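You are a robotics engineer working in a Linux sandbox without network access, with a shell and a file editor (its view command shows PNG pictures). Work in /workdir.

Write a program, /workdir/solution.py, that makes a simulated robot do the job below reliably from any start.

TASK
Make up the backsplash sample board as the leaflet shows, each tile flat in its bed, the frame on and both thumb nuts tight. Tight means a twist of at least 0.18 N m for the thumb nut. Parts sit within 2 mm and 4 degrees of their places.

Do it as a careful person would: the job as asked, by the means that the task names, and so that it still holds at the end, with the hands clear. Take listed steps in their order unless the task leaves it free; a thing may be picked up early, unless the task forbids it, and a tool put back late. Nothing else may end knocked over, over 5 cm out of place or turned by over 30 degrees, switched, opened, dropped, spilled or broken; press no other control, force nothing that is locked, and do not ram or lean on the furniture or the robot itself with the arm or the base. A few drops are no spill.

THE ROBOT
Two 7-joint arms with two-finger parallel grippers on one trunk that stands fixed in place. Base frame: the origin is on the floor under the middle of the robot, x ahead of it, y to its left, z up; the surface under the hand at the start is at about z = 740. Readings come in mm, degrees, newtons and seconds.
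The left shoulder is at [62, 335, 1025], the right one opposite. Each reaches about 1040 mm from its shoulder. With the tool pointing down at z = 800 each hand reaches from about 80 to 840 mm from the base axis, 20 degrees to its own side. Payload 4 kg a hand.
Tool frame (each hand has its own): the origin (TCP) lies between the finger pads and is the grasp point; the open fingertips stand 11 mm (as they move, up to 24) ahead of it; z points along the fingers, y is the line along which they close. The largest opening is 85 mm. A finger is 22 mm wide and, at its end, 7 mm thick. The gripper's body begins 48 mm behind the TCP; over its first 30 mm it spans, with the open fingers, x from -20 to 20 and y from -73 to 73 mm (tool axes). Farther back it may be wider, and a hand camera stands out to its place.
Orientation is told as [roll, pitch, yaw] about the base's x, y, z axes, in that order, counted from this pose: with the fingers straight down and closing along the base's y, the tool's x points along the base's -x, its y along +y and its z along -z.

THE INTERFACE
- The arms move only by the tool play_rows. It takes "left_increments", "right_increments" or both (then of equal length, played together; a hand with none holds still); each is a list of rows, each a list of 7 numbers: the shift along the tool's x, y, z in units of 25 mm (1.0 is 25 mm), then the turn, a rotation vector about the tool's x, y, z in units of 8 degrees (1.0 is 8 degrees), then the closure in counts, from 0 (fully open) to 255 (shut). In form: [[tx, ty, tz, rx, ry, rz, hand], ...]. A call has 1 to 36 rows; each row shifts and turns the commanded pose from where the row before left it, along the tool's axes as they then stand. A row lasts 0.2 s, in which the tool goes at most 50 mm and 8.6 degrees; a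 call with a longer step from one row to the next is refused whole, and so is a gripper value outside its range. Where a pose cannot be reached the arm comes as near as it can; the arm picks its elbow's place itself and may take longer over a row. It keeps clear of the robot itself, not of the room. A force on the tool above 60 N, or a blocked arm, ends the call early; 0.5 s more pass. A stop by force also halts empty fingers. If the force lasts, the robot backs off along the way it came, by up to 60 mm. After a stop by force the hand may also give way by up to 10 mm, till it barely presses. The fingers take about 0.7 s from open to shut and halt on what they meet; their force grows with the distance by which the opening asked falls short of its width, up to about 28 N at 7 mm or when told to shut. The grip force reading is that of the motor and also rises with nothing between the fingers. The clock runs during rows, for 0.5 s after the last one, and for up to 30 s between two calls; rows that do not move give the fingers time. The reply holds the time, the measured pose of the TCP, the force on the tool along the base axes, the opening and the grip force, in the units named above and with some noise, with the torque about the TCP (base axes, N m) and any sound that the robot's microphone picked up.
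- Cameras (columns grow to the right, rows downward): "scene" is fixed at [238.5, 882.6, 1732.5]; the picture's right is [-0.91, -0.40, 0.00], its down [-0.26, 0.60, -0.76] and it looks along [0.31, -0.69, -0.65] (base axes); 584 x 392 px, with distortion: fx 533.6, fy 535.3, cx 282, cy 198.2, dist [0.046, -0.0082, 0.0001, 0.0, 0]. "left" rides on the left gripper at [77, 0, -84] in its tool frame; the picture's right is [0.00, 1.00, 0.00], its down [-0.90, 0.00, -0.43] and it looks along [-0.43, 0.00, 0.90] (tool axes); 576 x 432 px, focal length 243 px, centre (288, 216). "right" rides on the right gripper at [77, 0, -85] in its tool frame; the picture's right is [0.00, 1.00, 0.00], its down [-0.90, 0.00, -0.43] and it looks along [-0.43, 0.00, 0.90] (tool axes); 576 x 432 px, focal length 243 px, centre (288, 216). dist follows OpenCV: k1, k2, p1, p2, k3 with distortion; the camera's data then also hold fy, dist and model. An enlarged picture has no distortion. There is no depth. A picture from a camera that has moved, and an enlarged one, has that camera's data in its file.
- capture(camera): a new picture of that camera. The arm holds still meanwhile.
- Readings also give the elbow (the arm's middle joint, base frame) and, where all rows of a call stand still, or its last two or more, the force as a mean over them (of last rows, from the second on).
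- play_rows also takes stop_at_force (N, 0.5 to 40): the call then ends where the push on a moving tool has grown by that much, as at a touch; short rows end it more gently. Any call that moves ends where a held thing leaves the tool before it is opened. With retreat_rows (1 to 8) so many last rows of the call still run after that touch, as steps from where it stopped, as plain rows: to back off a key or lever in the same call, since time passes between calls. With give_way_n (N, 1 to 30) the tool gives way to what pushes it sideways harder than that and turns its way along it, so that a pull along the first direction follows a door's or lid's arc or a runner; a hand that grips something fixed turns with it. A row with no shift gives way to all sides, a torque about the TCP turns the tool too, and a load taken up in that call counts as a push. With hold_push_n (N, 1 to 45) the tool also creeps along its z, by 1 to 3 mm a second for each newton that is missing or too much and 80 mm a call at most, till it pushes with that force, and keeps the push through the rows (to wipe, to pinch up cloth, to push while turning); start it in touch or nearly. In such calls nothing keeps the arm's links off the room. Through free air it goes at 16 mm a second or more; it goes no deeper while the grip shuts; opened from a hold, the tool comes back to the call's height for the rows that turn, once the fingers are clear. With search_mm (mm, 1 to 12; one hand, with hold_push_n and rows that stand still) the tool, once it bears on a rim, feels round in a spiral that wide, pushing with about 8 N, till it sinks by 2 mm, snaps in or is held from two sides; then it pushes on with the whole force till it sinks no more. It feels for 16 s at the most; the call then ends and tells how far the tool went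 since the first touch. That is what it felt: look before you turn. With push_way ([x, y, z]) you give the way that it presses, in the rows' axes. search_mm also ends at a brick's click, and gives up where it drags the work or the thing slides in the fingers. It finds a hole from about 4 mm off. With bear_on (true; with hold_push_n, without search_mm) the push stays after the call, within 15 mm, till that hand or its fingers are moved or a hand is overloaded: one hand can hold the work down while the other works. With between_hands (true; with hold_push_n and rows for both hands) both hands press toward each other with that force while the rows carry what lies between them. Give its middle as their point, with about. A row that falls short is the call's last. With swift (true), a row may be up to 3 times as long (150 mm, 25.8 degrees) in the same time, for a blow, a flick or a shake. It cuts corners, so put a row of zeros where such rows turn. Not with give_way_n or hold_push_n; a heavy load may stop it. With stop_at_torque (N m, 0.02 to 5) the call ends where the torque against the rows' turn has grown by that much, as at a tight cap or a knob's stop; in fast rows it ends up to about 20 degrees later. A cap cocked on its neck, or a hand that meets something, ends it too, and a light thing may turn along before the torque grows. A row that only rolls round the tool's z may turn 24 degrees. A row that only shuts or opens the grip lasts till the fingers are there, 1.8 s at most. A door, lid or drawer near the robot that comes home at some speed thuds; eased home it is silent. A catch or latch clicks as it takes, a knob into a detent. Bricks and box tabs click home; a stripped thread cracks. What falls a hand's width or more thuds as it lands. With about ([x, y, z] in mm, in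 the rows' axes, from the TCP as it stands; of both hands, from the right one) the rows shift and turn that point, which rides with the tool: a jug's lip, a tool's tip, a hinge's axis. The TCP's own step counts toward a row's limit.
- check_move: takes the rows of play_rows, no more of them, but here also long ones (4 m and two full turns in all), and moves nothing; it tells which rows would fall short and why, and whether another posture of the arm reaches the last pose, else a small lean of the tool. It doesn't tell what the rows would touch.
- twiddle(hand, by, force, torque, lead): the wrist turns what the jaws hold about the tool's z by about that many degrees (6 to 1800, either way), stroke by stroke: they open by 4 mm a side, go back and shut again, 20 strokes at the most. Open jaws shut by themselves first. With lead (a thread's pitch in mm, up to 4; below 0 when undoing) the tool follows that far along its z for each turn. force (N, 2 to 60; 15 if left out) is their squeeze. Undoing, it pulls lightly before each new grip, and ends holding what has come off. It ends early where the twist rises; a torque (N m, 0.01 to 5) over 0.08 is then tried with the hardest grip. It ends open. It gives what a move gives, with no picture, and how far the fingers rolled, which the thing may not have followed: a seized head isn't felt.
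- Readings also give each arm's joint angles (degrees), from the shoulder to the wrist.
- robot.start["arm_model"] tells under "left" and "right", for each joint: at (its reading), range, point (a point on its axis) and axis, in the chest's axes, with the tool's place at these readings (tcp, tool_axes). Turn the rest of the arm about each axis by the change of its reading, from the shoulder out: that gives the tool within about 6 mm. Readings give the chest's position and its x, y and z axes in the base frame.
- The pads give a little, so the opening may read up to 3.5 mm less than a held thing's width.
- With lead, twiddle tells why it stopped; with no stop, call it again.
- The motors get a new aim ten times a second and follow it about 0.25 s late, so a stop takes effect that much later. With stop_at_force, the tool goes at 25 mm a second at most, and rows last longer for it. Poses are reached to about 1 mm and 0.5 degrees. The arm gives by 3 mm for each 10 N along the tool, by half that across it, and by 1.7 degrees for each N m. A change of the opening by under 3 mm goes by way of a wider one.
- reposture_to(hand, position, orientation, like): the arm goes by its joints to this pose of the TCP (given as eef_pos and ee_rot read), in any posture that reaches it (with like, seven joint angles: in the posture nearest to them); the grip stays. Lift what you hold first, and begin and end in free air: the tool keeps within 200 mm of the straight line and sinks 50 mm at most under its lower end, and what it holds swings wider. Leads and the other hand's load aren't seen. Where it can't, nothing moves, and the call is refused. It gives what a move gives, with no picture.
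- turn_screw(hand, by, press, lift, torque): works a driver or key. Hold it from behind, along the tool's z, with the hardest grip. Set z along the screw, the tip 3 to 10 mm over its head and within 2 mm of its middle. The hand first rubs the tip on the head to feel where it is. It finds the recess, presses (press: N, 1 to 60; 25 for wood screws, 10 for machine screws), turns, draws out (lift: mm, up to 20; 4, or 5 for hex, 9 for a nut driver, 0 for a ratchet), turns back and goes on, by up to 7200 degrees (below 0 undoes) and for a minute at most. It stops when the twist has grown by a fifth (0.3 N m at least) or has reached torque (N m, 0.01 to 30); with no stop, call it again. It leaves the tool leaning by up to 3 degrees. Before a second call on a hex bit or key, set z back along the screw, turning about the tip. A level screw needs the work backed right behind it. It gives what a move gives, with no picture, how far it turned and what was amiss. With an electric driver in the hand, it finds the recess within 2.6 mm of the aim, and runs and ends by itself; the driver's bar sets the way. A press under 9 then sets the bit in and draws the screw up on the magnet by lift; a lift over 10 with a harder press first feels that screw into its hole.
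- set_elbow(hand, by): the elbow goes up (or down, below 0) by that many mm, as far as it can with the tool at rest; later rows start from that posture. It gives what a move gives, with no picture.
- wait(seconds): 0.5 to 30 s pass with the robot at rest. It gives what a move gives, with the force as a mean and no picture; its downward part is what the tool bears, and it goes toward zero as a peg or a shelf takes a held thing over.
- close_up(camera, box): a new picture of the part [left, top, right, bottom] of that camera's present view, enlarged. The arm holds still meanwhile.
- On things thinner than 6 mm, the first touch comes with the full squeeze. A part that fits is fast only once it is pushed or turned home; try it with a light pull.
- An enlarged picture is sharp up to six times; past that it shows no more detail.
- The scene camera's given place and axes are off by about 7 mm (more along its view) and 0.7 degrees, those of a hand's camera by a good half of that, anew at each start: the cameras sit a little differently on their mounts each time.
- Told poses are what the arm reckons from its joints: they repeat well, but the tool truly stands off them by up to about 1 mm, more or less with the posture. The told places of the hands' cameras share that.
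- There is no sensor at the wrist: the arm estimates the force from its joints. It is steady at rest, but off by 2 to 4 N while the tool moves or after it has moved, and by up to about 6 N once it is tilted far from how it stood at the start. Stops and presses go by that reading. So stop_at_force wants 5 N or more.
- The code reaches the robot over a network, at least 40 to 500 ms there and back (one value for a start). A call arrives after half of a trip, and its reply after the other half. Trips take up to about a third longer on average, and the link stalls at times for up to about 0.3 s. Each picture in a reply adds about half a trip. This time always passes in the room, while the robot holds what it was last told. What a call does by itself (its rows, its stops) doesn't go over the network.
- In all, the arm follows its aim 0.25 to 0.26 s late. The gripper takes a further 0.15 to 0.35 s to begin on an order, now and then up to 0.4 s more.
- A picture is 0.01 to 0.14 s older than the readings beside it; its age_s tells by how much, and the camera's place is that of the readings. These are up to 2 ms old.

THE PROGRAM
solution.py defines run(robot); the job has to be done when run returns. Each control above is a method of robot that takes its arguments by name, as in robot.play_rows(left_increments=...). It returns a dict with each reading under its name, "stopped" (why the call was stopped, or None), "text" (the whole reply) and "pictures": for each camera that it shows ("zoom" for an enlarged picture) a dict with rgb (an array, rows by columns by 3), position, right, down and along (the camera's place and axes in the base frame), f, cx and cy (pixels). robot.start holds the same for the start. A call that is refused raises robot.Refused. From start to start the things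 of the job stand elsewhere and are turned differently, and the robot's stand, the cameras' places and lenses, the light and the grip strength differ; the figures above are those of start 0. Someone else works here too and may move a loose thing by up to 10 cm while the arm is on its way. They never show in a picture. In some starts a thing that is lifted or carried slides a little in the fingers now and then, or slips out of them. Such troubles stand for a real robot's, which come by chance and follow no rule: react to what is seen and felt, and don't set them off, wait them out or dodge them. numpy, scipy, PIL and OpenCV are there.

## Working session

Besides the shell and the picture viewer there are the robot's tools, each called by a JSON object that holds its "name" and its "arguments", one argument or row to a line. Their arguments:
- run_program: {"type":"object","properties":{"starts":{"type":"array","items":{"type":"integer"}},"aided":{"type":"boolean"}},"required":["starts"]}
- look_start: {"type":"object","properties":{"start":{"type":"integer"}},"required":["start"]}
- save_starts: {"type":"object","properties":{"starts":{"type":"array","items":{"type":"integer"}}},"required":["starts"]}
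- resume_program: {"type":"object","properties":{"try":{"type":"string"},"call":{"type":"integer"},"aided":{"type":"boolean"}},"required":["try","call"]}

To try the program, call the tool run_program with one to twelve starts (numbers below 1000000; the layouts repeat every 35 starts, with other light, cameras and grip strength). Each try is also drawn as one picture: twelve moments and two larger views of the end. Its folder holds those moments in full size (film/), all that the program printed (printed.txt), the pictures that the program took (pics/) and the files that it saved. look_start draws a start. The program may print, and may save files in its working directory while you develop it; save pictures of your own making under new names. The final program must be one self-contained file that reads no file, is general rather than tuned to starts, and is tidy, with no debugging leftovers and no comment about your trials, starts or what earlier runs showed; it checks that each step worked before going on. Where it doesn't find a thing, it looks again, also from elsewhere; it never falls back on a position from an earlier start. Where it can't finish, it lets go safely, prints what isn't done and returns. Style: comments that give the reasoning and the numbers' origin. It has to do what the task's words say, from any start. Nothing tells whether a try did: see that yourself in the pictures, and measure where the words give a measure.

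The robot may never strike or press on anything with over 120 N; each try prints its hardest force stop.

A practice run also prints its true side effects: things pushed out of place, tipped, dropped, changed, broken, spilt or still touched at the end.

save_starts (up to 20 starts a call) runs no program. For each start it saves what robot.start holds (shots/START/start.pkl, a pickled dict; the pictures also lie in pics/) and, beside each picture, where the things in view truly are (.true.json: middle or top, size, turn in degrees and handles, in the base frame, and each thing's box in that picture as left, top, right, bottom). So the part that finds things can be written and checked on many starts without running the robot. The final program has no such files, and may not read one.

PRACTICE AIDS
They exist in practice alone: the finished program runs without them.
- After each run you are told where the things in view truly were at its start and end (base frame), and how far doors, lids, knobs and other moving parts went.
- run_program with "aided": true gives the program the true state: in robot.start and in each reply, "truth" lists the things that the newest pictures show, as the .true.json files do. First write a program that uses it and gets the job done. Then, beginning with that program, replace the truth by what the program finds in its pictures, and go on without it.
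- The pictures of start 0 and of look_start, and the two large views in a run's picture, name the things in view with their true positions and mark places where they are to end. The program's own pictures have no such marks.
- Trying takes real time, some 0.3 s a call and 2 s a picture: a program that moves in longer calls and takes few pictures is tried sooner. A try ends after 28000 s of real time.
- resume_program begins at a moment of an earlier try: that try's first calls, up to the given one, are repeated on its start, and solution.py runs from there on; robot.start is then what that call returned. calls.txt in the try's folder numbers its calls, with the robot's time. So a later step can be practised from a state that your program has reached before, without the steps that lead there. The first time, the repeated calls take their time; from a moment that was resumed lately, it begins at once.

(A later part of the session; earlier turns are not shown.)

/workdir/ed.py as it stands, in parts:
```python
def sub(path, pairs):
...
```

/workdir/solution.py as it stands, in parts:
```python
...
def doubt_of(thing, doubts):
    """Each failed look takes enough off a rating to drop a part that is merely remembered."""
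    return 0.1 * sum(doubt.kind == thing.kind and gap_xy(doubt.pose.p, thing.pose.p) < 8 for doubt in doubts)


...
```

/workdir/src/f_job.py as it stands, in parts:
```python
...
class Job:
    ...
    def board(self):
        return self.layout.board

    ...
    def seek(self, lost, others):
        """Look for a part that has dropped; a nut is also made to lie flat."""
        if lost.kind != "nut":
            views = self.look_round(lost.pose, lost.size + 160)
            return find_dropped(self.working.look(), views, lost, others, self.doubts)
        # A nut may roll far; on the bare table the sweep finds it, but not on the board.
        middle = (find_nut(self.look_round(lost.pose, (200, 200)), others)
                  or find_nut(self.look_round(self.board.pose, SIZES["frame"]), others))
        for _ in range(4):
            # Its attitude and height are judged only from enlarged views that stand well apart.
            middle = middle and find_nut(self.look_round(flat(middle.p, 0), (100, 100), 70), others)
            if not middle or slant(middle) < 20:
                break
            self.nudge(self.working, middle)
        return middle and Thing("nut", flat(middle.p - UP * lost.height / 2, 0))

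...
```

```bash
cd /workdir; for s in 1 14 20 26; do echo == $s; sed -n '/STOOD/,$p' runs/030_start$s/log.txt | grep -E "find_nut|nudge|GOT|TROUBLE|seek" | cut -c1-220; done; for s in 4 9; do echo == $s; grep -vE "^ |^Trace" runs/030_start$s/log.txt | tail -8 | cut -c1-250; done
```

```text
== 1
[71 162s]     find_nut [v13,v14] (array([537.2, 380.5, 753. ]), 90, 72, np.float64(0.0)) [([538.0, 382.0, 752.0], 168.0, 90), ([727.0, 373.0, 747.0], -171.0, 0)]
[75 169s]     find_nut [v15,v16] (array([537.4, 381.1, 753. ]), 90, 72, np.float64(0.0)) [([538.0, 382.0, 752.0], 168.0, 90), ([727.0, 373.0, 747.0], -171.0, 0)]
[75 169s]     > nudge left [537.4, 381.1, 753.0] y72.0 t0.0
[83 189s]     find_nut [v17,v18] (array([541.8, 402. , 745.7]), 0, 0, np.float64(1.0)) [([542.0, 402.0, 747.0], 168.0, 0), ([727.0, 373.0, 747.0], -171.0, 0)]
[83 189s]    seek nut@[541, 382, 740]/-0 -> [541.8, 402.0, 738.7] y0.0 t0.0 [([542.0, 402.0, 747.0], 168.0, 0)]
[107 241s]  GOT upturned False
== 14
[71 164s]     find_nut [v13,v14] (array([623. , 453.6, 753. ]), 90, 84, np.float64(0.0)) [([699.0, 459.0, 747.0], 148.0, 0), ([623.0, 455.0, 752.0], -7.0, 90)]
[75 171s]     find_nut [v15,v16] (array([623.3, 453.5, 753. ]), 90, 84, np.float64(0.0)) [([699.0, 459.0, 747.0], 148.0, 0), ([623.0, 455.0, 752.0], -7.0, 90)]
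[75 171s]     > nudge left [623.3, 453.5, 753.0] y84.0 t0.0
[83 191s]     find_nut [v17,v18] (array([623.6, 470.7, 745.7]), 0, 0, np.float64(1.0)) [([699.0, 459.0, 747.0], 148.0, 0), ([623.0, 471.0, 747.0], -36.0, 0)]
[83 191s]    seek nut@[625, 455, 740]/-0 -> [623.6, 470.7, 738.7] y0.0 t0.0 [([699.0, 459.0, 747.0], 148.0, 0), ([623.0, 471.0, 747.0], -36.0, 0)]
[107 245s]  GOT upturned False
== 20
[72 164s]     find_nut [v13,v14] (array([545.2, 564.7, 753. ]), 90, 24, np.float64(0.0)) [([534.0, 248.0, 747.0], 140.0, 0), ([547.0, 566.0, 752.0], 112.0, 90)]
[76 170s]     find_nut [v15,v16] (array([544.7, 565.1, 753. ]), 90, 24, np.float64(0.0)) [([534.0, 248.0, 747.0], 140.0, 0), ([547.0, 566.0, 752.0], 112.0, 90)]
[76 170s]     > nudge left [544.7, 565.1, 753.0] y24.0 t0.0
[84 192s]     find_nut [v17,v18] (array([562.6, 573.8, 745.7]), 0, 0, np.float64(1.0)) [([534.0, 248.0, 747.0], 140.0, 0), ([563.0, 574.0, 747.0], 80.0, 0)]
[84 192s]    seek nut@[545, 570, 740]/0 -> [562.6, 573.8, 738.7] y0.0 t0.0 [([563.0, 574.0, 747.0], 80.0, 0)]
[107 243s]  GOT upturned False
== 26
[79 182s]     find_nut [v13,v14] (array([657.5, 257.2, 753. ]), 90, 96, np.float64(0.0)) [([739.0, 238.0, 747.0], -20.0, 0), ([657.0, 259.0, 752.0], 9.0, 90)]
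[83 190s]     find_nut [v15,v16] (array([658. , 257.5, 753. ]), 90, 96, np.float64(0.0)) [([739.0, 238.0, 747.0], -20.0, 0), ([657.0, 259.0, 752.0], 9.0, 90)]
[83 190s]     > nudge left [658.0, 257.5, 753.0] y96.0 t0.0
[91 209s]     find_nut [v17,v18] (array([653.2, 278.1, 745.7]), 0, 0, np.float64(1.0)) [([739.0, 238.0, 747.0], -20.0, 0), ([653.0, 278.0, 747.0], 79.0, 0)]
[91 209s]    seek nut@[656, 258, 740]/-0 -> [653.2, 278.1, 738.7] y0.0 t0.0 [([739.0, 238.0, 747.0], -20.0, 0), ([653.0, 278.0, 747.0], 79.0, 0)]
[114 263s]  GOT upturned False
== 4
[40 104s]    fit nut  [v11] 10 [ -8.43 -11.67   0.27   0.    -0.    -0.  ] s0.00 n2
[40 104s]    lean [v11] nut@[656, 486, 736]/0 [650.9, 481.1, 740.3] y0.2 t17.7 s0.06 n2
[40 104s]    fit upturned  [v11] 10 [0. 0. 0. 0. 0. 0.] s0.00 n0
[40 104s]    lean [v11] nut@[656, 486, 736]/0 [650.2, 483.5, 742.5] y0.1 t13.5 s0.09 n6
[40 104s]    TROUBLE the nut is not where it was seen
[40 104s]  Traceback (most recent call last):
<run_path>.Trouble: the nut is not where it was seen

== 9
[40 106s]    fit nut  [v11] 10 [ 0.  0.  0. -0.  0.  0.] s0.00 n0
[40 106s]    lean [v11] nut@[556, 446, 736]/0 [556.0, 446.0, 736.0] y-0.0 t0.0 s0.00 n0
[40 106s]    fit upturned  [v11] 10 [0. 0. 0. 0. 0. 0.] s0.00 n0
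[40 106s]    lean [v11] nut@[556, 446, 736]/0 [556.0, 446.0, 736.0] y0.0 t0.0 s0.00 n0
[40 106s]    TROUBLE the nut is not where it was seen
[40 106s]  Traceback (most recent call last):
<run_path>.Trouble: the nut is not where it was seen
```

```bash
cd /workdir; cat > /tmp/e.py <<'E'
import ed
ed.sub('src/f_job.py',[
('''        # A nut may roll far; on the bare table the sweep finds it, but not on the board.
''','''        others = others + [doubt for doubt in self.doubts if doubt.kind == "nut" and doubt_of(doubt, self.doubts) > 0.25]
        # A nut may roll far; on the bare table the sweep finds it, but not on the board.
'''),
])
ed.sub('src/f_job.py',[
('''        others = others + [doubt for doubt in self.doubts if doubt.kind == "nut" and doubt_of(doubt, self.doubts) > 0.25]
''','''        # What has failed three looks is something else.
        others = others + [nut for nut in self.doubts if nut.kind == "nut" and doubt_of(nut, self.doubts) > 0.25]
'''),
])
E
PYTHONPATH=. python3 /tmp/e.py; ./build.sh final; awk 'length>120' solution.py; cp solution.py final_v11.py; rm -rf src_v11; cp -r src src_v11; grep -n "balked" -B3 -A3 src/e_plan.py; sed -n '/def plan_slide/,/^    def /p' src/e_plan.py
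```

```text
74-        self.board = None
75-        self.parts = []
76-        self.cramped = []  # places beside which the fingers did not get down to the table
77:        self.balked = []   # the goals and directions of slides that a part did not follow
78-        self.top = np.zeros(CELLS, bool)
79-        self.room = None                # for each cell, how far it lies inside the table top
80-        self.outside = np.zeros(CELLS)  # and how far beyond the table's outline
--
154-        effort = np.select([can_take(takers), can_take(self.hands)], [0, HANDLING], partway)
155-        lengths = np.linalg.norm(shifts, axis=1)
156-        effort += lengths + 3 * HANDLING * (self.edge_room(part, shifts) <= wanted)
157:        for goal, way in self.balked:
158-            if gap_xy(goal, part.pose.p) < 150:
159-                effort += 3 * HANDLING * (shifts @ way > np.cos(np.radians(20)) * lengths)
160-        for share in (0.25, 0.5, 0.75):
    def plan_slide(self, part, takers, keep_clear):
        """A hand and a shift that draw the part out of the way and to where it can be gripped, at best by a taker."""
        def can_take(hands):
            free = [[self.grip_free(part, grip, hand, shifts, 4) for grip in grips_on(part.kind)] for hand in hands]
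            return np.any(np.all(np.array(free)[:, :2], 1) if part.kind == "frame" else np.any(free, 1), 0)

        def beyond(places):
            return np.maximum(np.min([gap_xy(places, hand.shoulder) for hand in self.hands], 0) - REACH, 0)

        shifts = level_shifts(320, 10)
        # A part that already lies nearer to the table's edge than it should may at need be slid along it.
        wanted, present = 0 if part.kind == "frame" else 8, self.edge_room(part, np.zeros(3))
        shifts = shifts[(self.edge_room(part, shifts) > np.clip(present - 3, -15, wanted)) & shifts.any(1)]
        # A slide that ends where the part cannot be gripped is good for clearing the way or for coming nearer.
        left = beyond(part.pose.p + shifts)
        partway = np.where(bool(keep_clear) | (left < beyond(part.pose.p) - 15), 4 * HANDLING + 4 * left, np.inf)
        effort = np.select([can_take(takers), can_take(self.hands)], [0, HANDLING], partway)
        lengths = np.linalg.norm(shifts, axis=1)
        effort += lengths + 3 * HANDLING * (self.edge_room(part, shifts) <= wanted)
        for goal, way in self.balked:
            if gap_xy(goal, part.pose.p) < 150:
                effort += 3 * HANDLING * (shifts @ way > np.cos(np.radians(20)) * lengths)
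        for share in (0.25, 0.5, 0.75):
            effort[self.edge_room(part, share * shifts) < -10] += 2 * HANDLING
        for zone in keep_clear:
            effort[part.gap(zone, shifts) < 16] = np.inf
        efforts = []
        for hand in self.hands:
            tool = pressing_pose(hand, part)
            wrist = tool([0, 0, -WRIST])
            reached = in_reach(hand, wrist, -10) & in_reach(hand, wrist + shifts, -5)
            efforts.append(np.where(reached, effort + 3 * tool.tilt, np.inf))
        best, blockers = self.cheapest(np.min(efforts, 0), self.in_way(part, shifts), f"to slide the {part.kind}")
        return self.hands[np.argmin(efforts, 0)[best]], shifts[best], blockers

    def spots(self, kind, hands, spare=0.0):
```

{"name": "run_program", "arguments": {
  "starts": [209,177,180,183,186,189,192,195,198,201,204,207]
}}

```text
start 209: the program ran to its end; ended at 2080 s after 827 calls; force stops 0; side effects: none; picture: runs/031_start209/film.png
truly, at the start (base frame, mm): sample board middle [740.0, -160.0, 762.0], turned -84.0 degrees; travertine tile middle [837.0, -606.0, 745.0], turned 179.0 degrees; travertine tile middle [709.0, -515.0, 745.0], turned -101.0 degrees; medium slate strip middle [599.0, -541.0, 745.0], turned 17.0 degrees; short glass strip middle [591.0, -257.0, 745.0], turned 7.0 degrees; long glass strip middle [587.0, -453.0, 745.0], turned -85.0 degrees; short marble strip middle [607.0, -606.0, 745.0], turned 53.0 degrees; long glass strip middle [700.0, -393.0, 745.0], turned -57.0 degrees; medium glass strip middle [581.0, -137.0, 745.0], turned 0.0 degrees; travertine tile middle [879.0, -410.0, 745.0], turned 10.0 degrees; travertine tile middle [867.0, -517.0, 745.0], turned 11.0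 degrees; sample frame middle [721.0, 124.0, 744.0], turned 7.0 degrees; thumb nut middle [766.0, 275.0, 747.0], turned 162.0 degrees; thumb nut middle [605.0, 277.0, 747.0], turned 164.0 degrees; model end wall middle [660.0, -687.0, 780.0], turned 0.0 degrees; model partition middle [660.0, -729.0, 780.0], turned 0.0 degrees
truly, at the end (base frame, mm): sample board middle [657.0, -128.0, 762.0], turned -80.0 degrees; travertine tile middle [613.0, -189.0, 759.0], turned 100.0 degrees; travertine tile middle [701.0, -67.0, 759.0], turned -80.0 degrees; medium slate strip middle [658.0, -57.0, 759.0], turned 99.0 degrees; short glass strip middle [668.0, -112.0, 759.0], turned -80.0 degrees; long glass strip middle [680.0, -181.0, 759.0], turned -79.0 degrees; short marble strip middle [630.0, -50.0, 759.0], turned 100.0 degrees; long glass strip middle [642.0, -119.0, 759.0], turned -80.0 degrees; medium glass strip middle [656.0, -200.0, 759.0], turned -79.0 degrees; travertine tile middle [720.0, -170.0, 759.0], turned -80.0 degrees; travertine tile middle [594.0, -87.0, 759.0], turned 100.0 degrees; sample frame middle [658.0, -129.0, 769.0], turned 100.0 degrees; thumb nut middle [679.0, -248.0, 780.0], turned 117.0 degrees; thumb nut middle [635.0, -8.0, 780.0], turned 120.0 degrees; model end wall middle [660.0, -687.0, 780.0], turned 0.0 degrees; model partition middle [660.0, -729.0, 780.0], turned 0.0 degrees
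Working on the travertine at (-52, 54): the medium amber is not where it was seen. Looking again.
Working on the travertine at (52, -54): the travertine is not where it was seen. Looking again.
Working on the travertine at (52, -54): the travertine is not where it was seen. Looking again.
Working on the travertine at (52, -54): the travertine is not where it was seen. Looking again.
Working on the travertine at (52, -54): the travertine is not where it was seen. Looking again.
Working on the travertine at (52, -54): the travertine is not where it was seen. Looking again.
Working on the travertine at (52, -54): the right arm stopped in row 10 (right hand): the held thing left the tool; the commanded pose is now the measured one. Looking again.
The board is made up: ten tiles, the frame, both nuts tight.

start 177: the program ran to its end; ended at 1515 s after 667 calls; force stops 0; side effects: none; picture: runs/031_start177/film.png
truly, at the start (base frame, mm): sample board middle [711.0, -123.0, 762.0], turned -84.0 degrees; travertine tile middle [665.0, -466.0, 745.0], turned 132.0 degrees; travertine tile middle [924.0, -345.0, 745.0], turned 152.0 degrees; medium slate strip middle [553.0, -550.0, 745.0], turned 179.0 degrees; short glass strip middle [574.0, -329.0, 745.0], turned 128.0 degrees; long glass strip middle [511.0, -430.0, 745.0], turned 90.0 degrees; long glass strip middle [580.0, -450.0, 745.0], turned 86.0 degrees; medium glass strip middle [535.0, -222.0, 745.0], turned -157.0 degrees; travertine tile middle [793.0, -351.0, 745.0], turned -89.0 degrees; travertine tile middle [940.0, -488.0, 745.0], turned -159.0 degrees; sample frame middle [678.0, 170.0, 744.0], turned -3.0 degrees; thumb nut middle [729.0, 360.0, 747.0], turned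 150.0 degrees; thumb nut middle [665.0, 321.0, 747.0], turned -10.0 degrees
truly, at the end (base frame, mm): sample board middle [656.0, -137.0, 762.0], turned -92.0 degrees; travertine tile middle [604.0, -83.0, 759.0], turned 88.0 degrees; travertine tile middle [708.0, -191.0, 759.0], turned 88.0 degrees; medium slate strip middle [672.0, -67.0, 759.0], turned -92.0 degrees; short glass strip middle [670.0, -124.0, 759.0], turned 88.0 degrees; long glass strip middle [667.0, -193.0, 759.0], turned 88.0 degrees; short marble strip middle [646.0, -55.0, 759.0], turned 88.0 degrees; long glass strip middle [643.0, -124.0, 759.0], turned 88.0 degrees; medium glass strip middle [640.0, -206.0, 759.0], turned -92.0 degrees; travertine tile middle [712.0, -87.0, 759.0], turned -92.0 degrees; travertine tile middle [600.0, -187.0, 759.0], turned -92.0 degrees; sample frame middle [656.0, -137.0, 769.0], turned -92.0 degrees; thumb nut middle [651.0, -259.0, 780.0], turned 101.0 degrees; thumb nut middle [660.0, -15.0, 780.0], turned -13.0 degrees; model end wall middle [610.0, -637.0, 780.0], turned 0.0 degrees; model partition middle [610.0, -679.0, 780.0], turned 0.0 degrees
Working on the travertine at (-52, 54): the travertine is not where it was seen. Looking again.
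The board is made up: ten tiles, the frame, both nuts tight.

start 180: the program ran to its end; ended at 2014 s after 709 calls; force stops 0; side effects: none; picture: runs/031_start180/film.png
truly, at the start (base frame, mm): sample board middle [688.0, 28.0, 762.0], turned -1.0 degrees; travertine tile middle [652.0, -178.0, 745.0], turned -85.0 degrees; travertine tile middle [674.0, -356.0, 745.0], turned 82.0 degrees; medium slate strip middle [519.0, -393.0, 745.0], turned 52.0 degrees; short glass strip middle [595.0, -155.0, 745.0], turned -93.0 degrees; long glass strip middle [531.0, -240.0, 745.0], turned -98.0 degrees; short marble strip middle [842.0, -399.0, 745.0], turned 69.0 degrees; long glass strip middle [580.0, -252.0, 745.0], turned -95.0 degrees; medium glass strip middle [536.0, -157.0, 745.0], turned 13.0 degrees; travertine tile middle [830.0, -171.0, 745.0], turned -24.0 degrees; travertine tile middle [751.0, -332.0, 745.0], turned -90.0 degrees; sample frame middle [684.0, 285.0, 744.0], turned 11.0 degrees; thumb nut middle [679.0, 450.0, 747.0], turned -136.0 degrees; thumb nut middle [767.0, 465.0, 747.0], turned 130.0 degrees; model end wall middle [610.0, -487.0, 780.0], turned 0.0 degrees; model partition middle [610.0, -529.0, 780.0], turned 0.0 degrees
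truly, at the end (base frame, mm): sample board middle [613.0, 145.0, 762.0], turned 1.0 degrees; travertine tile middle [560.0, 198.0, 759.0], turned 1.0 degrees; travertine tile middle [562.0, 90.0, 759.0], turned 1.0 degrees; medium slate strip middle [543.0, 157.0, 759.0], turned 1.0 degrees; short glass strip middle [599.0, 158.0, 759.0], turned -179.0 degrees; long glass strip middle [668.0, 159.0, 759.0], turned -179.0 degrees; short marble strip middle [531.0, 130.0, 759.0], turned 1.0 degrees; long glass strip middle [601.0, 131.0, 759.0], turned -179.0 degrees; medium glass strip middle [682.0, 132.0, 759.0], turned 1.0 degrees; travertine tile middle [665.0, 92.0, 759.0], turned 1.0 degrees; travertine tile middle [664.0, 200.0, 759.0], turned 1.0 degrees; sample frame middle [612.0, 146.0, 769.0], turned 1.0 degrees; thumb nut middle [735.0, 147.0, 780.0], turned 80.0 degrees; model partition middle [610.0, -529.0, 780.0], turned 0.0 degrees; model end wall middle [610.0, -487.0, 780.0], turned 0.0 degrees; model window wall middle [685.0, -571.0, 780.0], turned 0.0 degrees
The board is made up: ten tiles, the frame, both nuts tight.

start 183: the program ran to its end; ended at 1563 s after 638 calls; force stops 0; side effects: none; picture: runs/031_start183/film.png
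truly, at the start (base frame, mm): sample board middle [723.0, 239.0, 762.0], turned 89.0 degrees; travertine tile middle [574.0, 162.0, 745.0], turned 83.0 degrees; travertine tile middle [659.0, -173.0, 745.0], turned -94.0 degrees; medium slate strip middle [569.0, -139.0, 745.0], turned 100.0 degrees; short glass strip middle [782.0, -224.0, 745.0], turned 170.0 degrees; long glass strip middle [533.0, -42.0, 745.0], turned -76.0 degrees; short marble strip middle [556.0, -218.0, 745.0], turned -72.0 degrees; long glass strip middle [595.0, -31.0, 745.0], turned -83.0 degrees; medium glass strip middle [834.0, 0.0, 745.0], turned -64.0 degrees; travertine tile middle [681.0, 29.0, 745.0], turned -96.0 degrees; travertine tile middle [774.0, -152.0, 745.0], turned 178.0 degrees; sample frame middle [683.0, 516.0, 744.0], turned 1.0 degrees; thumb nut middle [530.0, 293.0, 747.0], turned -25.0 degrees; thumb nut middle [531.0, 674.0, 747.0], turned 113.0 degrees; model end wall middle [610.0, -287.0, 780.0], turned 0.0 degrees; model partition middle [610.0, -329.0, 780.0], turned 0.0 degrees
truly, at the end (base frame, mm): sample board middle [692.0, 236.0, 762.0], turned 87.0 degrees; travertine tile middle [635.0, 187.0, 759.0], turned 87.0 degrees; travertine tile middle [743.0, 181.0, 759.0], turned -93.0 degrees; medium slate strip middle [674.0, 167.0, 759.0], turned 86.0 degrees; short glass strip middle [677.0, 222.0, 759.0], turned 87.0 degrees; long glass strip middle [682.0, 292.0, 759.0], turned -93.0 degrees; short marble strip middle [701.0, 153.0, 759.0], turned -94.0 degrees; long glass strip middle [705.0, 223.0, 759.0], turned -93.0 degrees; medium glass strip middle [710.0, 305.0, 759.0], turned -93.0 degrees; travertine tile middle [640.0, 291.0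, 759.0], turned -93.0 degrees; travertine tile middle [749.0, 285.0, 759.0], turned 87.0 degrees; sample frame middle [691.0, 236.0, 769.0], turned 87.0 degrees; thumb nut middle [685.0, 114.0, 780.0], turned -70.0 degrees; thumb nut middle [699.0, 358.0, 780.0], turned 103.0 degrees; model partition middle [610.0, -329.0, 780.0], turned 0.0 degrees; model door wall middle [685.0, -413.0, 780.0], turned 0.0 degrees
The board is made up: ten tiles, the frame, both nuts tight.

start 186: the program ran to its end; ended at 1464 s after 659 calls; force stops 0; side effects: none; picture: runs/031_start186/film.png
truly, at the start (base frame, mm): sample board middle [665.0, 40.0, 762.0], turned -90.0 degrees; travertine tile middle [749.0, -163.0, 745.0], turned -146.0 degrees; travertine tile middle [645.0, -396.0, 745.0], turned -172.0 degrees; medium slate strip middle [554.0, -320.0, 745.0], turned -22.0 degrees; short glass strip middle [806.0, 136.0, 745.0], turned -29.0 degrees; long glass strip middle [583.0, -218.0, 745.0], turned -64.0 degrees; short marble strip middle [537.0, -409.0, 745.0], turned 46.0 degrees; long glass strip middle [515.0, -30.0, 745.0], turned -84.0 degrees; medium glass strip middle [565.0, -137.0, 745.0], turned 7.0 degrees; travertine tile middle [701.0, -291.0, 745.0], turned -142.0 degrees; travertine tile middle [845.0, -357.0, 745.0], turned -172.0 degrees; sample frame middle [685.0, 333.0, 744.0], turned 2.0 degrees; thumb nut middle [563.0, 464.0, 747.0], turned 88.0 degrees; thumb nut middle [781.0, 499.0, 747.0], turned 143.0 degrees; model end wall middle [610.0, -487.0, 780.0], turned 0.0 degrees; model partition middle [610.0, -529.0, 780.0], turned 0.0 degrees
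truly, at the end (base frame, mm): sample board middle [602.0, 34.0, 762.0], turned -96.0 degrees; travertine tile middle [554.0, 91.0, 759.0], turned -96.0 degrees; travertine tile middle [651.0, -24.0, 759.0], turned -96.0 degrees; medium slate strip middle [622.0, 102.0, 759.0], turned 84.0 degrees; short glass strip middle [617.0, 46.0, 759.0], turned -97.0 degrees; long glass strip middle [610.0, -23.0, 759.0], turned -96.0 degrees; short marble strip middle [597.0, 117.0, 759.0], turned 83.0 degrees; long glass strip middle [590.0, 47.0, 759.0], turned -96.0 degrees; medium glass strip middle [582.0, -34.0, 759.0], turned -96.0 degrees; travertine tile middle [662.0, 80.0, 759.0], turned -96.0 degrees; travertine tile middle [543.0, -13.0, 759.0], turned -96.0 degrees; sample frame middle [602.0, 33.0, 769.0], turned 84.0 degrees; thumb nut middle [615.0, 155.0, 780.0], turned 45.0 degrees; thumb nut middle [589.0, -88.0, 780.0], turned 136.0 degrees; model partition middle [610.0, -529.0, 780.0], turned 0.0 degrees; model end wall middle [610.0, -487.0, 780.0], turned 0.0 degrees
The board is made up: ten tiles, the frame, both nuts tight.

start 189: the program ran to its end; ended at 1555 s after 656 calls; force stops 0; side effects: none; picture: runs/031_start189/film.png
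truly, at the start (base frame, mm): sample board middle [646.0, 34.0, 762.0], turned -174.0 degrees; travertine tile middle [663.0, -152.0, 745.0], turned -101.0 degrees; travertine tile middle [592.0, -312.0, 745.0], turned 3.0 degrees; medium slate strip middle [682.0, -396.0, 745.0], turned 72.0 degrees; short glass strip middle [610.0, -406.0, 745.0], turned 98.0 degrees; long glass strip middle [534.0, -389.0, 745.0], turned 155.0 degrees; short marble strip middle [747.0, -316.0, 745.0], turned -119.0 degrees; long glass strip middle [591.0, -176.0, 745.0], turned -93.0 degrees; medium glass strip middle [534.0, -178.0, 745.0], turned -72.0 degrees; travertine tile middle [796.0, -156.0, 745.0], turned -81.0 degrees; travertine tile middle [854.0, -350.0, 745.0], turned -83.0 degrees; sample frame middle [698.0, 292.0, 744.0], turned -10.0 degrees; thumb nut middle [699.0, 459.0, 747.0], turned 148.0 degrees; thumb nut middle [624.0, 456.0, 747.0], turned -53.0 degrees; model end wall middle [610.0, -487.0, 780.0], turned 0.0 degrees; model partition middle [610.0, -529.0, 780.0], turned 0.0 degrees
truly, at the end (base frame, mm): sample board middle [622.0, 160.0, 762.0], turned -175.0 degrees; travertine tile middle [677.0, 110.0, 759.0], turned -175.0 degrees; travertine tile middle [574.0, 101.0, 759.0], turned 5.0 degrees; short glass strip middle [637.0, 147.0, 759.0], turned -175.0 degrees; long glass strip middle [567.0, 141.0, 759.0], turned -175.0 degrees; long glass strip middle [633.0, 174.0, 759.0], turned -175.0 degrees; medium glass strip middle [551.0, 167.0, 759.0], turned 5.0 degrees; travertine tile middle [669.0, 217.0, 759.0], turned 5.0 degrees; travertine tile middle [566.0, 209.0, 759.0], turned 5.0 degrees; sample frame middle [621.0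, 161.0, 769.0], turned 5.0 degrees; thumb nut middle [500.0, 150.0, 780.0], turned 138.0 degrees; model partition middle [610.0, -529.0, 780.0], turned 0.0 degrees; model end wall middle [610.0, -487.0, 780.0], turned 0.0 degrees; model window wall middle [685.0, -571.0, 780.0], turned 0.0 degrees; model door wall middle [685.0, -613.0, 780.0], turned 0.0 degrees; wall holder middle [685.0, -550.0, 748.0], turned -90.0 degrees
The board is made up: ten tiles, the frame, both nuts tight.

start 192: the program ran to its end; ended at 1908 s after 767 calls; force stops 0; side effects: none; picture: runs/031_start192/film.png
truly, at the start (base frame, mm): sample board middle [689.0, 141.0, 762.0], turned -97.0 degrees; travertine tile middle [667.0, -80.0, 745.0], turned -94.0 degrees; travertine tile middle [667.0, -268.0, 745.0], turned -100.0 degrees; medium slate strip middle [599.0, -309.0, 745.0], turned -91.0 degrees; short glass strip middle [823.0, -78.0, 745.0], turned 28.0 degrees; long glass strip middle [540.0, -138.0, 745.0], turned -93.0 degrees; short marble strip middle [517.0, -266.0, 745.0], turned 57.0 degrees; long glass strip middle [586.0, -149.0, 745.0], turned -89.0 degrees; medium glass strip middle [529.0, -26.0, 745.0], turned 116.0 degrees; travertine tile middle [743.0, -105.0, 745.0], turned -90.0 degrees; travertine tile middle [766.0, -286.0, 745.0], turned 55.0 degrees; sample frame middle [703.0, 425.0, 744.0], turned -6.0 degrees; thumb nut middle [519.0, 376.0, 747.0], turned 176.0 degrees; thumb nut middle [690.0, 581.0, 747.0], turned 44.0 degrees; model end wall middle [610.0, -387.0, 780.0], turned 0.0 degrees; model partition middle [610.0, -429.0, 780.0], turned 0.0 degrees
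truly, at the end (base frame, mm): sample board middle [662.0, 141.0, 762.0], turned -101.0 degrees; travertine tile middle [725.0, 182.0, 759.0], turned 79.0 degrees; travertine tile middle [705.0, 79.0, 759.0], turned 79.0 degrees; medium slate strip middle [689.0, 207.0, 759.0], turned -101.0 degrees; short glass strip middle [678.0, 152.0, 759.0], turned 79.0 degrees; long glass strip middle [665.0, 83.0, 759.0], turned -101.0 degrees; short marble strip middle [664.0, 224.0, 759.0], turned 79.0 degrees; long glass strip middle [651.0, 155.0, 759.0], turned -101.0 degrees; medium glass strip middle [635.0, 75.0, 759.0], turned 79.0 degrees; travertine tile middle [619.0, 202.0, 759.0], turned -101.0 degrees; travertine tile middle [599.0, 100.0, 759.0], turned 79.0 degrees; sample frame middle [662.0, 141.0, 769.0], turned -101.0 degrees; thumb nut middle [685.0, 261.0, 780.0], turned 132.0 degrees; thumb nut middle [639.0, 21.0, 780.0], turned 41.0 degrees; model partition middle [610.0, -429.0, 780.0], turned 0.0 degrees; model end wall middle [610.0, -387.0, 780.0], turned 0.0 degrees
Working on the travertine at (-52, 54): the left arm stopped in row 16 (left hand): the held thing left the tool; the commanded pose is now the measured one. Looking again.
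Working on the slate at (-70, 13.5): the left arm stopped in row 16 (left hand): the held thing left the tool; the commanded pose is now the measured one. Looking again.
Working on the medium amber at (70, -13.5): the medium amber is not where it was seen. Looking again.
The board is made up: ten tiles, the frame, both nuts tight.

start 195: the program ran to its end; ended at 1697 s after 689 calls; force stops 0; side effects: none; picture: runs/031_start195/film.png
truly, at the start (base frame, mm): sample board middle [685.0, 119.0, 762.0], turned -90.0 degrees; travertine tile middle [894.0, -102.0, 745.0], turned -141.0 degrees; travertine tile middle [665.0, -225.0, 745.0], turned -92.0 degrees; medium slate strip middle [588.0, -291.0, 745.0], turned 43.0 degrees; short glass strip middle [532.0, 100.0, 745.0], turned -166.0 degrees; long glass strip middle [538.0, -174.0, 745.0], turned -87.0 degrees; short marble strip middle [526.0, -289.0, 745.0], turned 99.0 degrees; long glass strip middle [654.0, -99.0, 745.0], turned -144.0 degrees; medium glass strip middle [531.0, 5.0, 745.0], turned 41.0 degrees; travertine tile middle [758.0, -122.0, 745.0], turned -106.0 degrees; travertine tile middle [882.0, -282.0, 745.0], turned 138.0 degrees; sample frame middle [645.0, 423.0, 744.0], turned 1.0 degrees; thumb nut middle [534.0, 248.0, 747.0], turned 140.0 degrees; thumb nut middle [545.0, 570.0, 747.0], turned -163.0 degrees; model end wall middle [610.0, -387.0, 780.0], turned 0.0 degrees; model partition middle [610.0, -429.0, 780.0], turned 0.0 degrees
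truly, at the end (base frame, mm): sample board middle [669.0, 164.0, 762.0], turned -90.0 degrees; travertine tile middle [615.0, 216.0, 759.0], turned -90.0 degrees; travertine tile middle [723.0, 215.0, 759.0], turned -90.0 degrees; medium slate strip middle [683.0, 234.0, 759.0], turned 89.0 degrees; short glass strip middle [682.0, 178.0, 759.0], turned -91.0 degrees; long glass strip middle [682.0, 108.0, 759.0], turned -90.0 degrees; short marble strip middle [656.0, 247.0, 759.0], turned 89.0 degrees; long glass strip middle [655.0, 177.0, 759.0], turned -90.0 degrees; medium glass strip middle [655.0, 94.0, 759.0], turned 89.0 degrees; travertine tile middle [723.0, 111.0, 759.0], turned -90.0 degrees; travertine tile middle [615.0, 113.0, 759.0], turned 90.0 degrees; sample frame middle [669.0, 164.0, 769.0], turned 90.0 degrees; thumb nut middle [668.0, 42.0, 780.0], turned -179.0 degrees; model partition middle [610.0, -429.0, 780.0], turned 0.0 degrees; model end wall middle [610.0, -387.0, 780.0], turned 0.0 degrees; model door wall middle [685.0, -513.0, 780.0], turned 0.0 degrees
Working on the travertine at (-52, 54): the right arm stopped in row 12 (right hand): the held thing left the tool; the commanded pose is now the measured one. Looking again.
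Working on the slate at (-70, 13.5): the slate is not where it was seen. Looking again.
The board is made up: ten tiles, the frame, both nuts tight.

start 198: the program ran to its end; ended at 1355 s after 597 calls; force stops 0; side effects: none; picture: runs/031_start198/film.png
truly, at the start (base frame, mm): sample board middle [665.0, 40.0, 762.0], turned -90.0 degrees; travertine tile middle [667.0, -203.0, 745.0], turned -79.0 degrees; travertine tile middle [665.0, -325.0, 745.0], turned -92.0 degrees; medium slate strip middle [540.0, -396.0, 745.0], turned -132.0 degrees; short glass strip middle [819.0, -11.0, 745.0], turned -18.0 degrees; long glass strip middle [532.0, -238.0, 745.0], turned 101.0 degrees; short marble strip middle [745.0, -390.0, 745.0], turned 158.0 degrees; long glass strip middle [592.0, -279.0, 745.0], turned -107.0 degrees; medium glass strip middle [529.0, -74.0, 745.0], turned -101.0 degrees; travertine tile middle [796.0, -196.0, 745.0], turned -24.0 degrees; travertine tile middle [843.0, -346.0, 745.0], turned -138.0 degrees; sample frame middle [692.0, 294.0, 744.0], turned 0.0 degrees; thumb nut middle [505.0, 448.0, 747.0], turned -60.0 degrees; thumb nut middle [646.0, 470.0, 747.0], turned -12.0 degrees; model end wall middle [610.0, -487.0, 780.0], turned 0.0 degrees; model partition middle [610.0, -529.0, 780.0], turned 0.0 degrees
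truly, at the end (base frame, mm): sample board middle [585.0, 6.0, 762.0], turned -95.0 degrees; travertine tile middle [644.0, 53.0, 759.0], turned -95.0 degrees; travertine tile middle [635.0, -50.0, 759.0], turned -95.0 degrees; medium slate strip middle [606.0, 75.0, 759.0], turned -95.0 degrees; short glass strip middle [600.0, 19.0, 759.0], turned -95.0 degrees; long glass strip middle [593.0, -51.0, 759.0], turned 85.0 degrees; short marble strip middle [580.0, 89.0, 759.0], turned 86.0 degrees; long glass strip middle [573.0, 20.0, 759.0], turned -95.0 degrees; medium glass strip middle [566.0, -62.0, 759.0], turned -95.0 degrees; travertine tile middle [536.0, 63.0, 759.0], turned -95.0 degrees; travertine tile middle [527.0, -40.0, 759.0], turned -95.0 degrees; sample frame middle [586.0, 7.0, 769.0], turned 85.0 degrees; thumb nut middle [597.0, 128.0, 780.0], turned -102.0 degrees; thumb nut middle [574.0, -115.0, 780.0], turned -16.0 degrees; model partition middle [610.0, -529.0, 780.0], turned 0.0 degrees; model end wall middle [610.0, -487.0, 780.0], turned 0.0 degrees
The board is made up: ten tiles, the frame, both nuts tight.

start 201: the program ran to its end; ended at 1613 s after 726 calls; force stops 0; side effects: none; picture: runs/031_start201/film.png
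truly, at the start (base frame, mm): sample board middle [658.0, -178.0, 762.0], turned 91.0 degrees; travertine tile middle [713.0, -403.0, 745.0], turned -88.0 degrees; travertine tile middle [745.0, -543.0, 745.0], turned -77.0 degrees; medium slate strip middle [651.0, -554.0, 745.0], turned -106.0 degrees; short glass strip middle [901.0, -595.0, 745.0], turned 148.0 degrees; long glass strip middle [573.0, -499.0, 745.0], turned -89.0 degrees; short marble strip middle [592.0, -618.0, 745.0], turned -56.0 degrees; long glass strip middle [641.0, -439.0, 745.0], turned -72.0 degrees; medium glass strip middle [573.0, -370.0, 745.0], turned -121.0 degrees; travertine tile middle [844.0, -350.0, 745.0], turned 51.0 degrees; travertine tile middle [920.0, -518.0, 745.0], turned 162.0 degrees; sample frame middle [717.0, 80.0, 744.0], turned 0.0 degrees; thumb nut middle [739.0, 238.0, 747.0], turned -20.0 degrees; thumb nut middle [656.0, 260.0, 747.0], turned 66.0 degrees
truly, at the end (base frame, mm): sample board middle [632.0, -164.0, 762.0], turned 94.0 degrees; travertine tile middle [582.0, -220.0, 759.0], turned -85.0 degrees; travertine tile middle [690.0, -213.0, 759.0], turned -86.0 degrees; medium slate strip middle [624.0, -235.0, 759.0], turned -86.0 degrees; short glass strip middle [620.0, -180.0, 759.0], turned 95.0 degrees; long glass strip middle [615.0, -110.0, 759.0], turned -86.0 degrees; short marble strip middle [652.0, -245.0, 759.0], turned -86.0 degrees; long glass strip middle [647.0, -176.0, 759.0], turned -85.0 degrees; medium glass strip middle [641.0, -93.0, 759.0], turned -86.0 degrees; travertine tile middle [574.0, -117.0, 759.0], turned 94.0 degrees; travertine tile middle [683.0, -108.0, 759.0], turned 94.0 degrees; sample frame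 middle [632.0, -165.0, 769.0], turned 95.0 degrees; thumb nut middle [642.0, -286.0, 780.0], turned -118.0 degrees; thumb nut middle [623.0, -43.0, 780.0], turned 17.0 degrees; model end wall middle [660.0, -687.0, 780.0], turned 0.0 degrees; model partition middle [660.0, -729.0, 780.0], turned 0.0 degrees
Working on the travertine at (52, 54): the fingers did not meet the travertine. Looking again.
Working on the travertine at (52, 54): the right arm stopped in row 6 (right hand): the held thing left the tool; the commanded pose is now the measured one. Looking again.
Working on the nut at (-122, 0): the nut is not in the fingers. Looking again.
Working on the nut at (122, 0): the nut is not in the fingers. Looking again.
The board is made up: ten tiles, the frame, both nuts tight.

start 204: the program ran to its end; ended at 1728 s after 660 calls; force stops 0; side effects: none; picture: runs/031_start204/film.png
truly, at the start (base frame, mm): sample board middle [668.0, 43.0, 762.0], turned -91.0 degrees; travertine tile middle [654.0, -166.0, 745.0], turned 139.0 degrees; travertine tile middle [672.0, -304.0, 745.0], turned -97.0 degrees; medium slate strip middle [608.0, -353.0, 745.0], turned -81.0 degrees; short glass strip middle [510.0, 94.0, 745.0], turned 13.0 degrees; long glass strip middle [550.0, -333.0, 745.0], turned -97.0 degrees; short marble strip middle [742.0, -364.0, 745.0], turned 139.0 degrees; long glass strip middle [786.0, -191.0, 745.0], turned -5.0 degrees; medium glass strip middle [545.0, -154.0, 745.0], turned -76.0 degrees; travertine tile middle [910.0, -258.0, 745.0], turned -140.0 degrees; travertine tile middle [772.0, -275.0, 745.0], turned 173.0 degrees; sample frame middle [680.0, 316.0, 744.0], turned 0.0 degrees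; thumb nut middle [665.0, 458.0, 747.0], turned -161.0 degrees; thumb nut middle [508.0, 257.0, 747.0], turned -160.0 degrees; model end wall middle [610.0, -487.0, 780.0], turned 0.0 degrees; model partition middle [610.0, -529.0, 780.0], turned 0.0 degrees
truly, at the end (base frame, mm): sample board middle [624.0, 38.0, 762.0], turned -95.0 degrees; travertine tile middle [683.0, 84.0, 759.0], turned 85.0 degrees; travertine tile middle [674.0, -19.0, 759.0], turned -95.0 degrees; medium slate strip middle [644.0, 106.0, 759.0], turned -95.0 degrees; short glass strip middle [639.0, 51.0, 759.0], turned 85.0 degrees; long glass strip middle [633.0, -19.0, 759.0], turned -95.0 degrees; short marble strip middle [619.0, 120.0, 759.0], turned 85.0 degrees; long glass strip middle [612.0, 51.0, 759.0], turned -95.0 degrees; medium glass strip middle [605.0, -30.0, 759.0], turned -96.0 degrees; travertine tile middle [566.0, -9.0, 759.0], turned -95.0 degrees; travertine tile middle [575.0, 94.0, 759.0], turned 85.0 degrees; sample frame middle [625.0, 37.0, 769.0], turned 85.0 degrees; thumb nut middle [613.0, -84.0, 780.0], turned 153.0 degrees; thumb nut middle [635.0, 159.0, 780.0], turned 157.0 degrees; model partition middle [610.0, -529.0, 780.0], turned 0.0 degrees; model end wall middle [610.0, -487.0, 780.0], turned 0.0 degrees
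Working on the travertine at (-52, 54): the medium amber is not where it was seen. Looking again.
The board is made up: ten tiles, the frame, both nuts tight.

start 207: the program ran to its end; ended at 1733 s after 803 calls; force stops 0; side effects: none; picture: runs/031_start207/film.png
truly, at the start (base frame, mm): sample board middle [668.0, 120.0, 762.0], turned -91.0 degrees; travertine tile middle [632.0, -98.0, 745.0], turned -88.0 degrees; travertine tile middle [579.0, -220.0, 745.0], turned -54.0 degrees; medium slate strip middle [499.0, -267.0, 745.0], turned -87.0 degrees; short glass strip middle [530.0, 145.0, 745.0], turned -179.0 degrees; long glass strip middle [558.0, -93.0, 745.0], turned -93.0 degrees; short marble strip middle [693.0, -211.0, 745.0], turned 5.0 degrees; long glass strip middle [809.0, -46.0, 745.0], turned 83.0 degrees; medium glass strip middle [523.0, 39.0, 745.0], turned -97.0 degrees; travertine tile middle [795.0, -168.0, 745.0], turned -72.0 degrees; travertine tile middle [773.0, -289.0, 745.0], turned -35.0 degrees; sample frame middle [661.0, 400.0, 744.0], turned 6.0 degrees; thumb nut middle [514.0, 214.0, 747.0], turned -109.0 degrees; thumb nut middle [657.0, 561.0, 747.0], turned -103.0 degrees; model end wall middle [610.0, -387.0, 780.0], turned 0.0 degrees; model partition middle [610.0, -429.0, 780.0], turned 0.0 degrees
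truly, at the end (base frame, mm): sample board middle [662.0, 134.0, 762.0], turned -92.0 degrees; travertine tile middle [717.0, 184.0, 759.0], turned -92.0 degrees; travertine tile middle [715.0, 81.0, 759.0], turned -92.0 degrees; medium slate strip middle [678.0, 204.0, 759.0], turned -92.0 degrees; short glass strip middle [676.0, 147.0, 759.0], turned -91.0 degrees; long glass strip middle [674.0, 77.0, 759.0], turned -92.0 degrees; short marble strip middle [651.0, 216.0, 759.0], turned -92.0 degrees; long glass strip middle [649.0, 146.0, 759.0], turned 88.0 degrees; medium glass strip middle [647.0, 64.0, 759.0], turned -92.0 degrees; travertine tile middle [610.0, 188.0, 759.0], turned -92.0 degrees; travertine tile middle [607.0, 84.0, 759.0], turned -91.0 degrees; sample frame middle [662.0, 135.0, 769.0], turned 88.0 degrees; thumb nut middle [659.0, 12.0, 780.0], turned -153.0 degrees; model partition middle [610.0, -429.0, 780.0], turned 0.0 degrees; model end wall middle [610.0, -387.0, 780.0], turned 0.0 degrees; model door wall middle [685.0, -513.0, 780.0], turned 0.0 degrees
Working on the travertine at (52, 54): the left arm stopped in row 8 (left hand): the held thing left the tool; the commanded pose is now the measured one. Looking again.
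Working on the travertine at (52, 54): the travertine is not where it was seen. Looking again.
Working on the nut at (122, 0): the left arm stopped in row 15 (left hand): the held thing left the tool; the commanded pose is now the measured one. Looking again.
The board is made up: ten tiles, the frame, both nuts tight.
```

```bash
cd /workdir; ls runs/031_start189/film; ls runs/031_start189/pics | tail -12; cat m2.py; tail -22 runs/031_start189/calls.txt | cut -c1-200
```

```text
00_0s.png
01_42s.png
02_107s.png
03_160s.png
04_252s.png
05_350s.png
06_540s.png
07_742s.png
08_913s.png
09_1068s.png
10_1339s.png
11_1555s.png
677_zoom.json
677_zoom.png
681_zoom.json
681_zoom.png
693_zoom.json
693_zoom.png
695_left.json
695_left.png
712_left.json
712_left.png
713_zoom.json
713_zoom.png
import sys,cv2,glob,numpy as np
run=sys.argv[1]; ims=[]
for n in sys.argv[2:]:
    f=glob.glob(f'runs/{run}/pics/{int(n):03d}_*.png')[0]; im=cv2.resize(cv2.imread(f),(576,432)); cv2.putText(im,f.split('/')[-1],(4,16),0,.5,(0,255,255)); ims.append(im)
c=3 if len(ims)>4 else 2
while len(ims)%c: ims.append(ims[0]*0)
cv2.imwrite('pics/s.png',np.vstack([np.hstack(ims[i:i+c]) for i in range(0,len(ims),c)]))
635 1347.5 s play_rows
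636 1347.8 s capture
637 1349.8 s play_rows
638 1350.7 s play_rows
639 1351.6 s play_rows
640 1352.6 s play_rows
641 1353.6 s play_rows
642 1354.5 s play_rows
643 1356.9 s play_rows
644 1358.6 s play_rows
645 1423.3 s twiddle
646 1496.2 s twiddle
647 1537.3 s twiddle
648 1539.4 s play_rows
649 1540.4 s play_rows
650 1545.9 s play_rows
651 1546.1 s capture
652 1546.5 s close_up
653 1548.1 s play_rows
654 1550.0 s play_rows
655 1553.3 s play_rows
656 1554.8 s reposture_to
```

View /workdir/runs/031_start189/film.png

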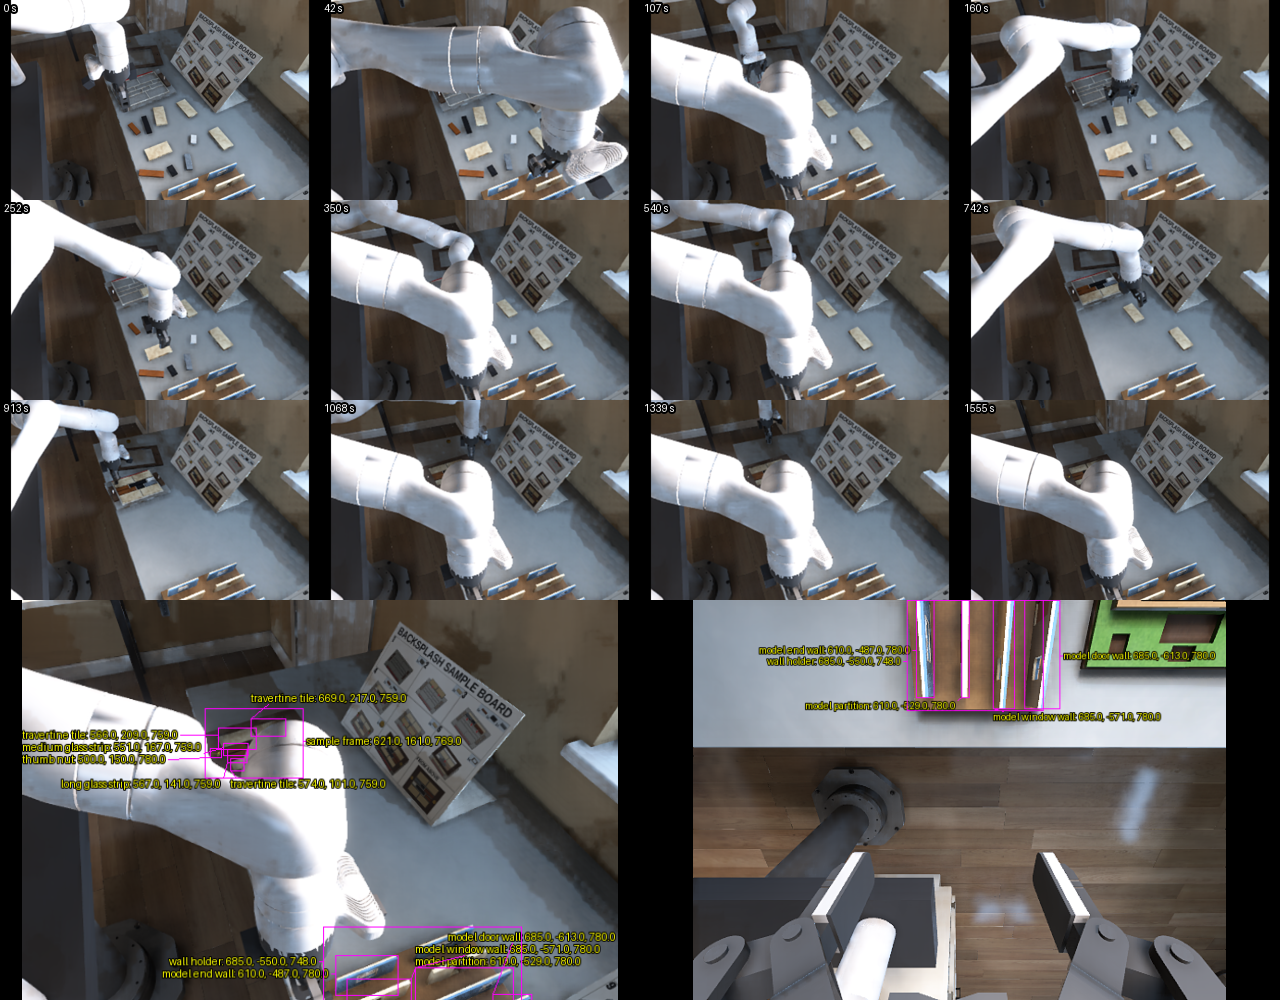

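```bash
cd /workdir; cat > m4.py <<'E'
import sys,cv2,glob,numpy as np,os
rows=[]
for s in sys.argv[2:]:
    d=f'runs/{sys.argv[1]}_start{s}'
    fs=sorted(glob.glob(d+'/pics/*.png'),key=lambda f:int(os.path.basename(f).split('_')[0]))
    # the pairs (wide, zoom) taken after each nut's last twiddle
    pairs=[(a,b) for a,b in zip(fs,fs[1:]) if 'zoom' not in a and 'zoom' in b and int(os.path.basename(b).split('_')[0])-int(os.path.basename(a).split('_')[0])==1][-2:]
    ims=[]
    for f in [x for p in pairs for x in p]:
        im=cv2.resize(cv2.imread(f),(448,336)); cv2.putText(im,s+' '+os.path.basename(f),(4,16),0,.5,(0,255,255)); ims.append(im)
    rows.append(np.hstack(ims))
cv2.imwrite('pics/s.png',np.vstack(rows))
E
python3 m4.py 031 180 189 195 207
```

```text
(no output)
```

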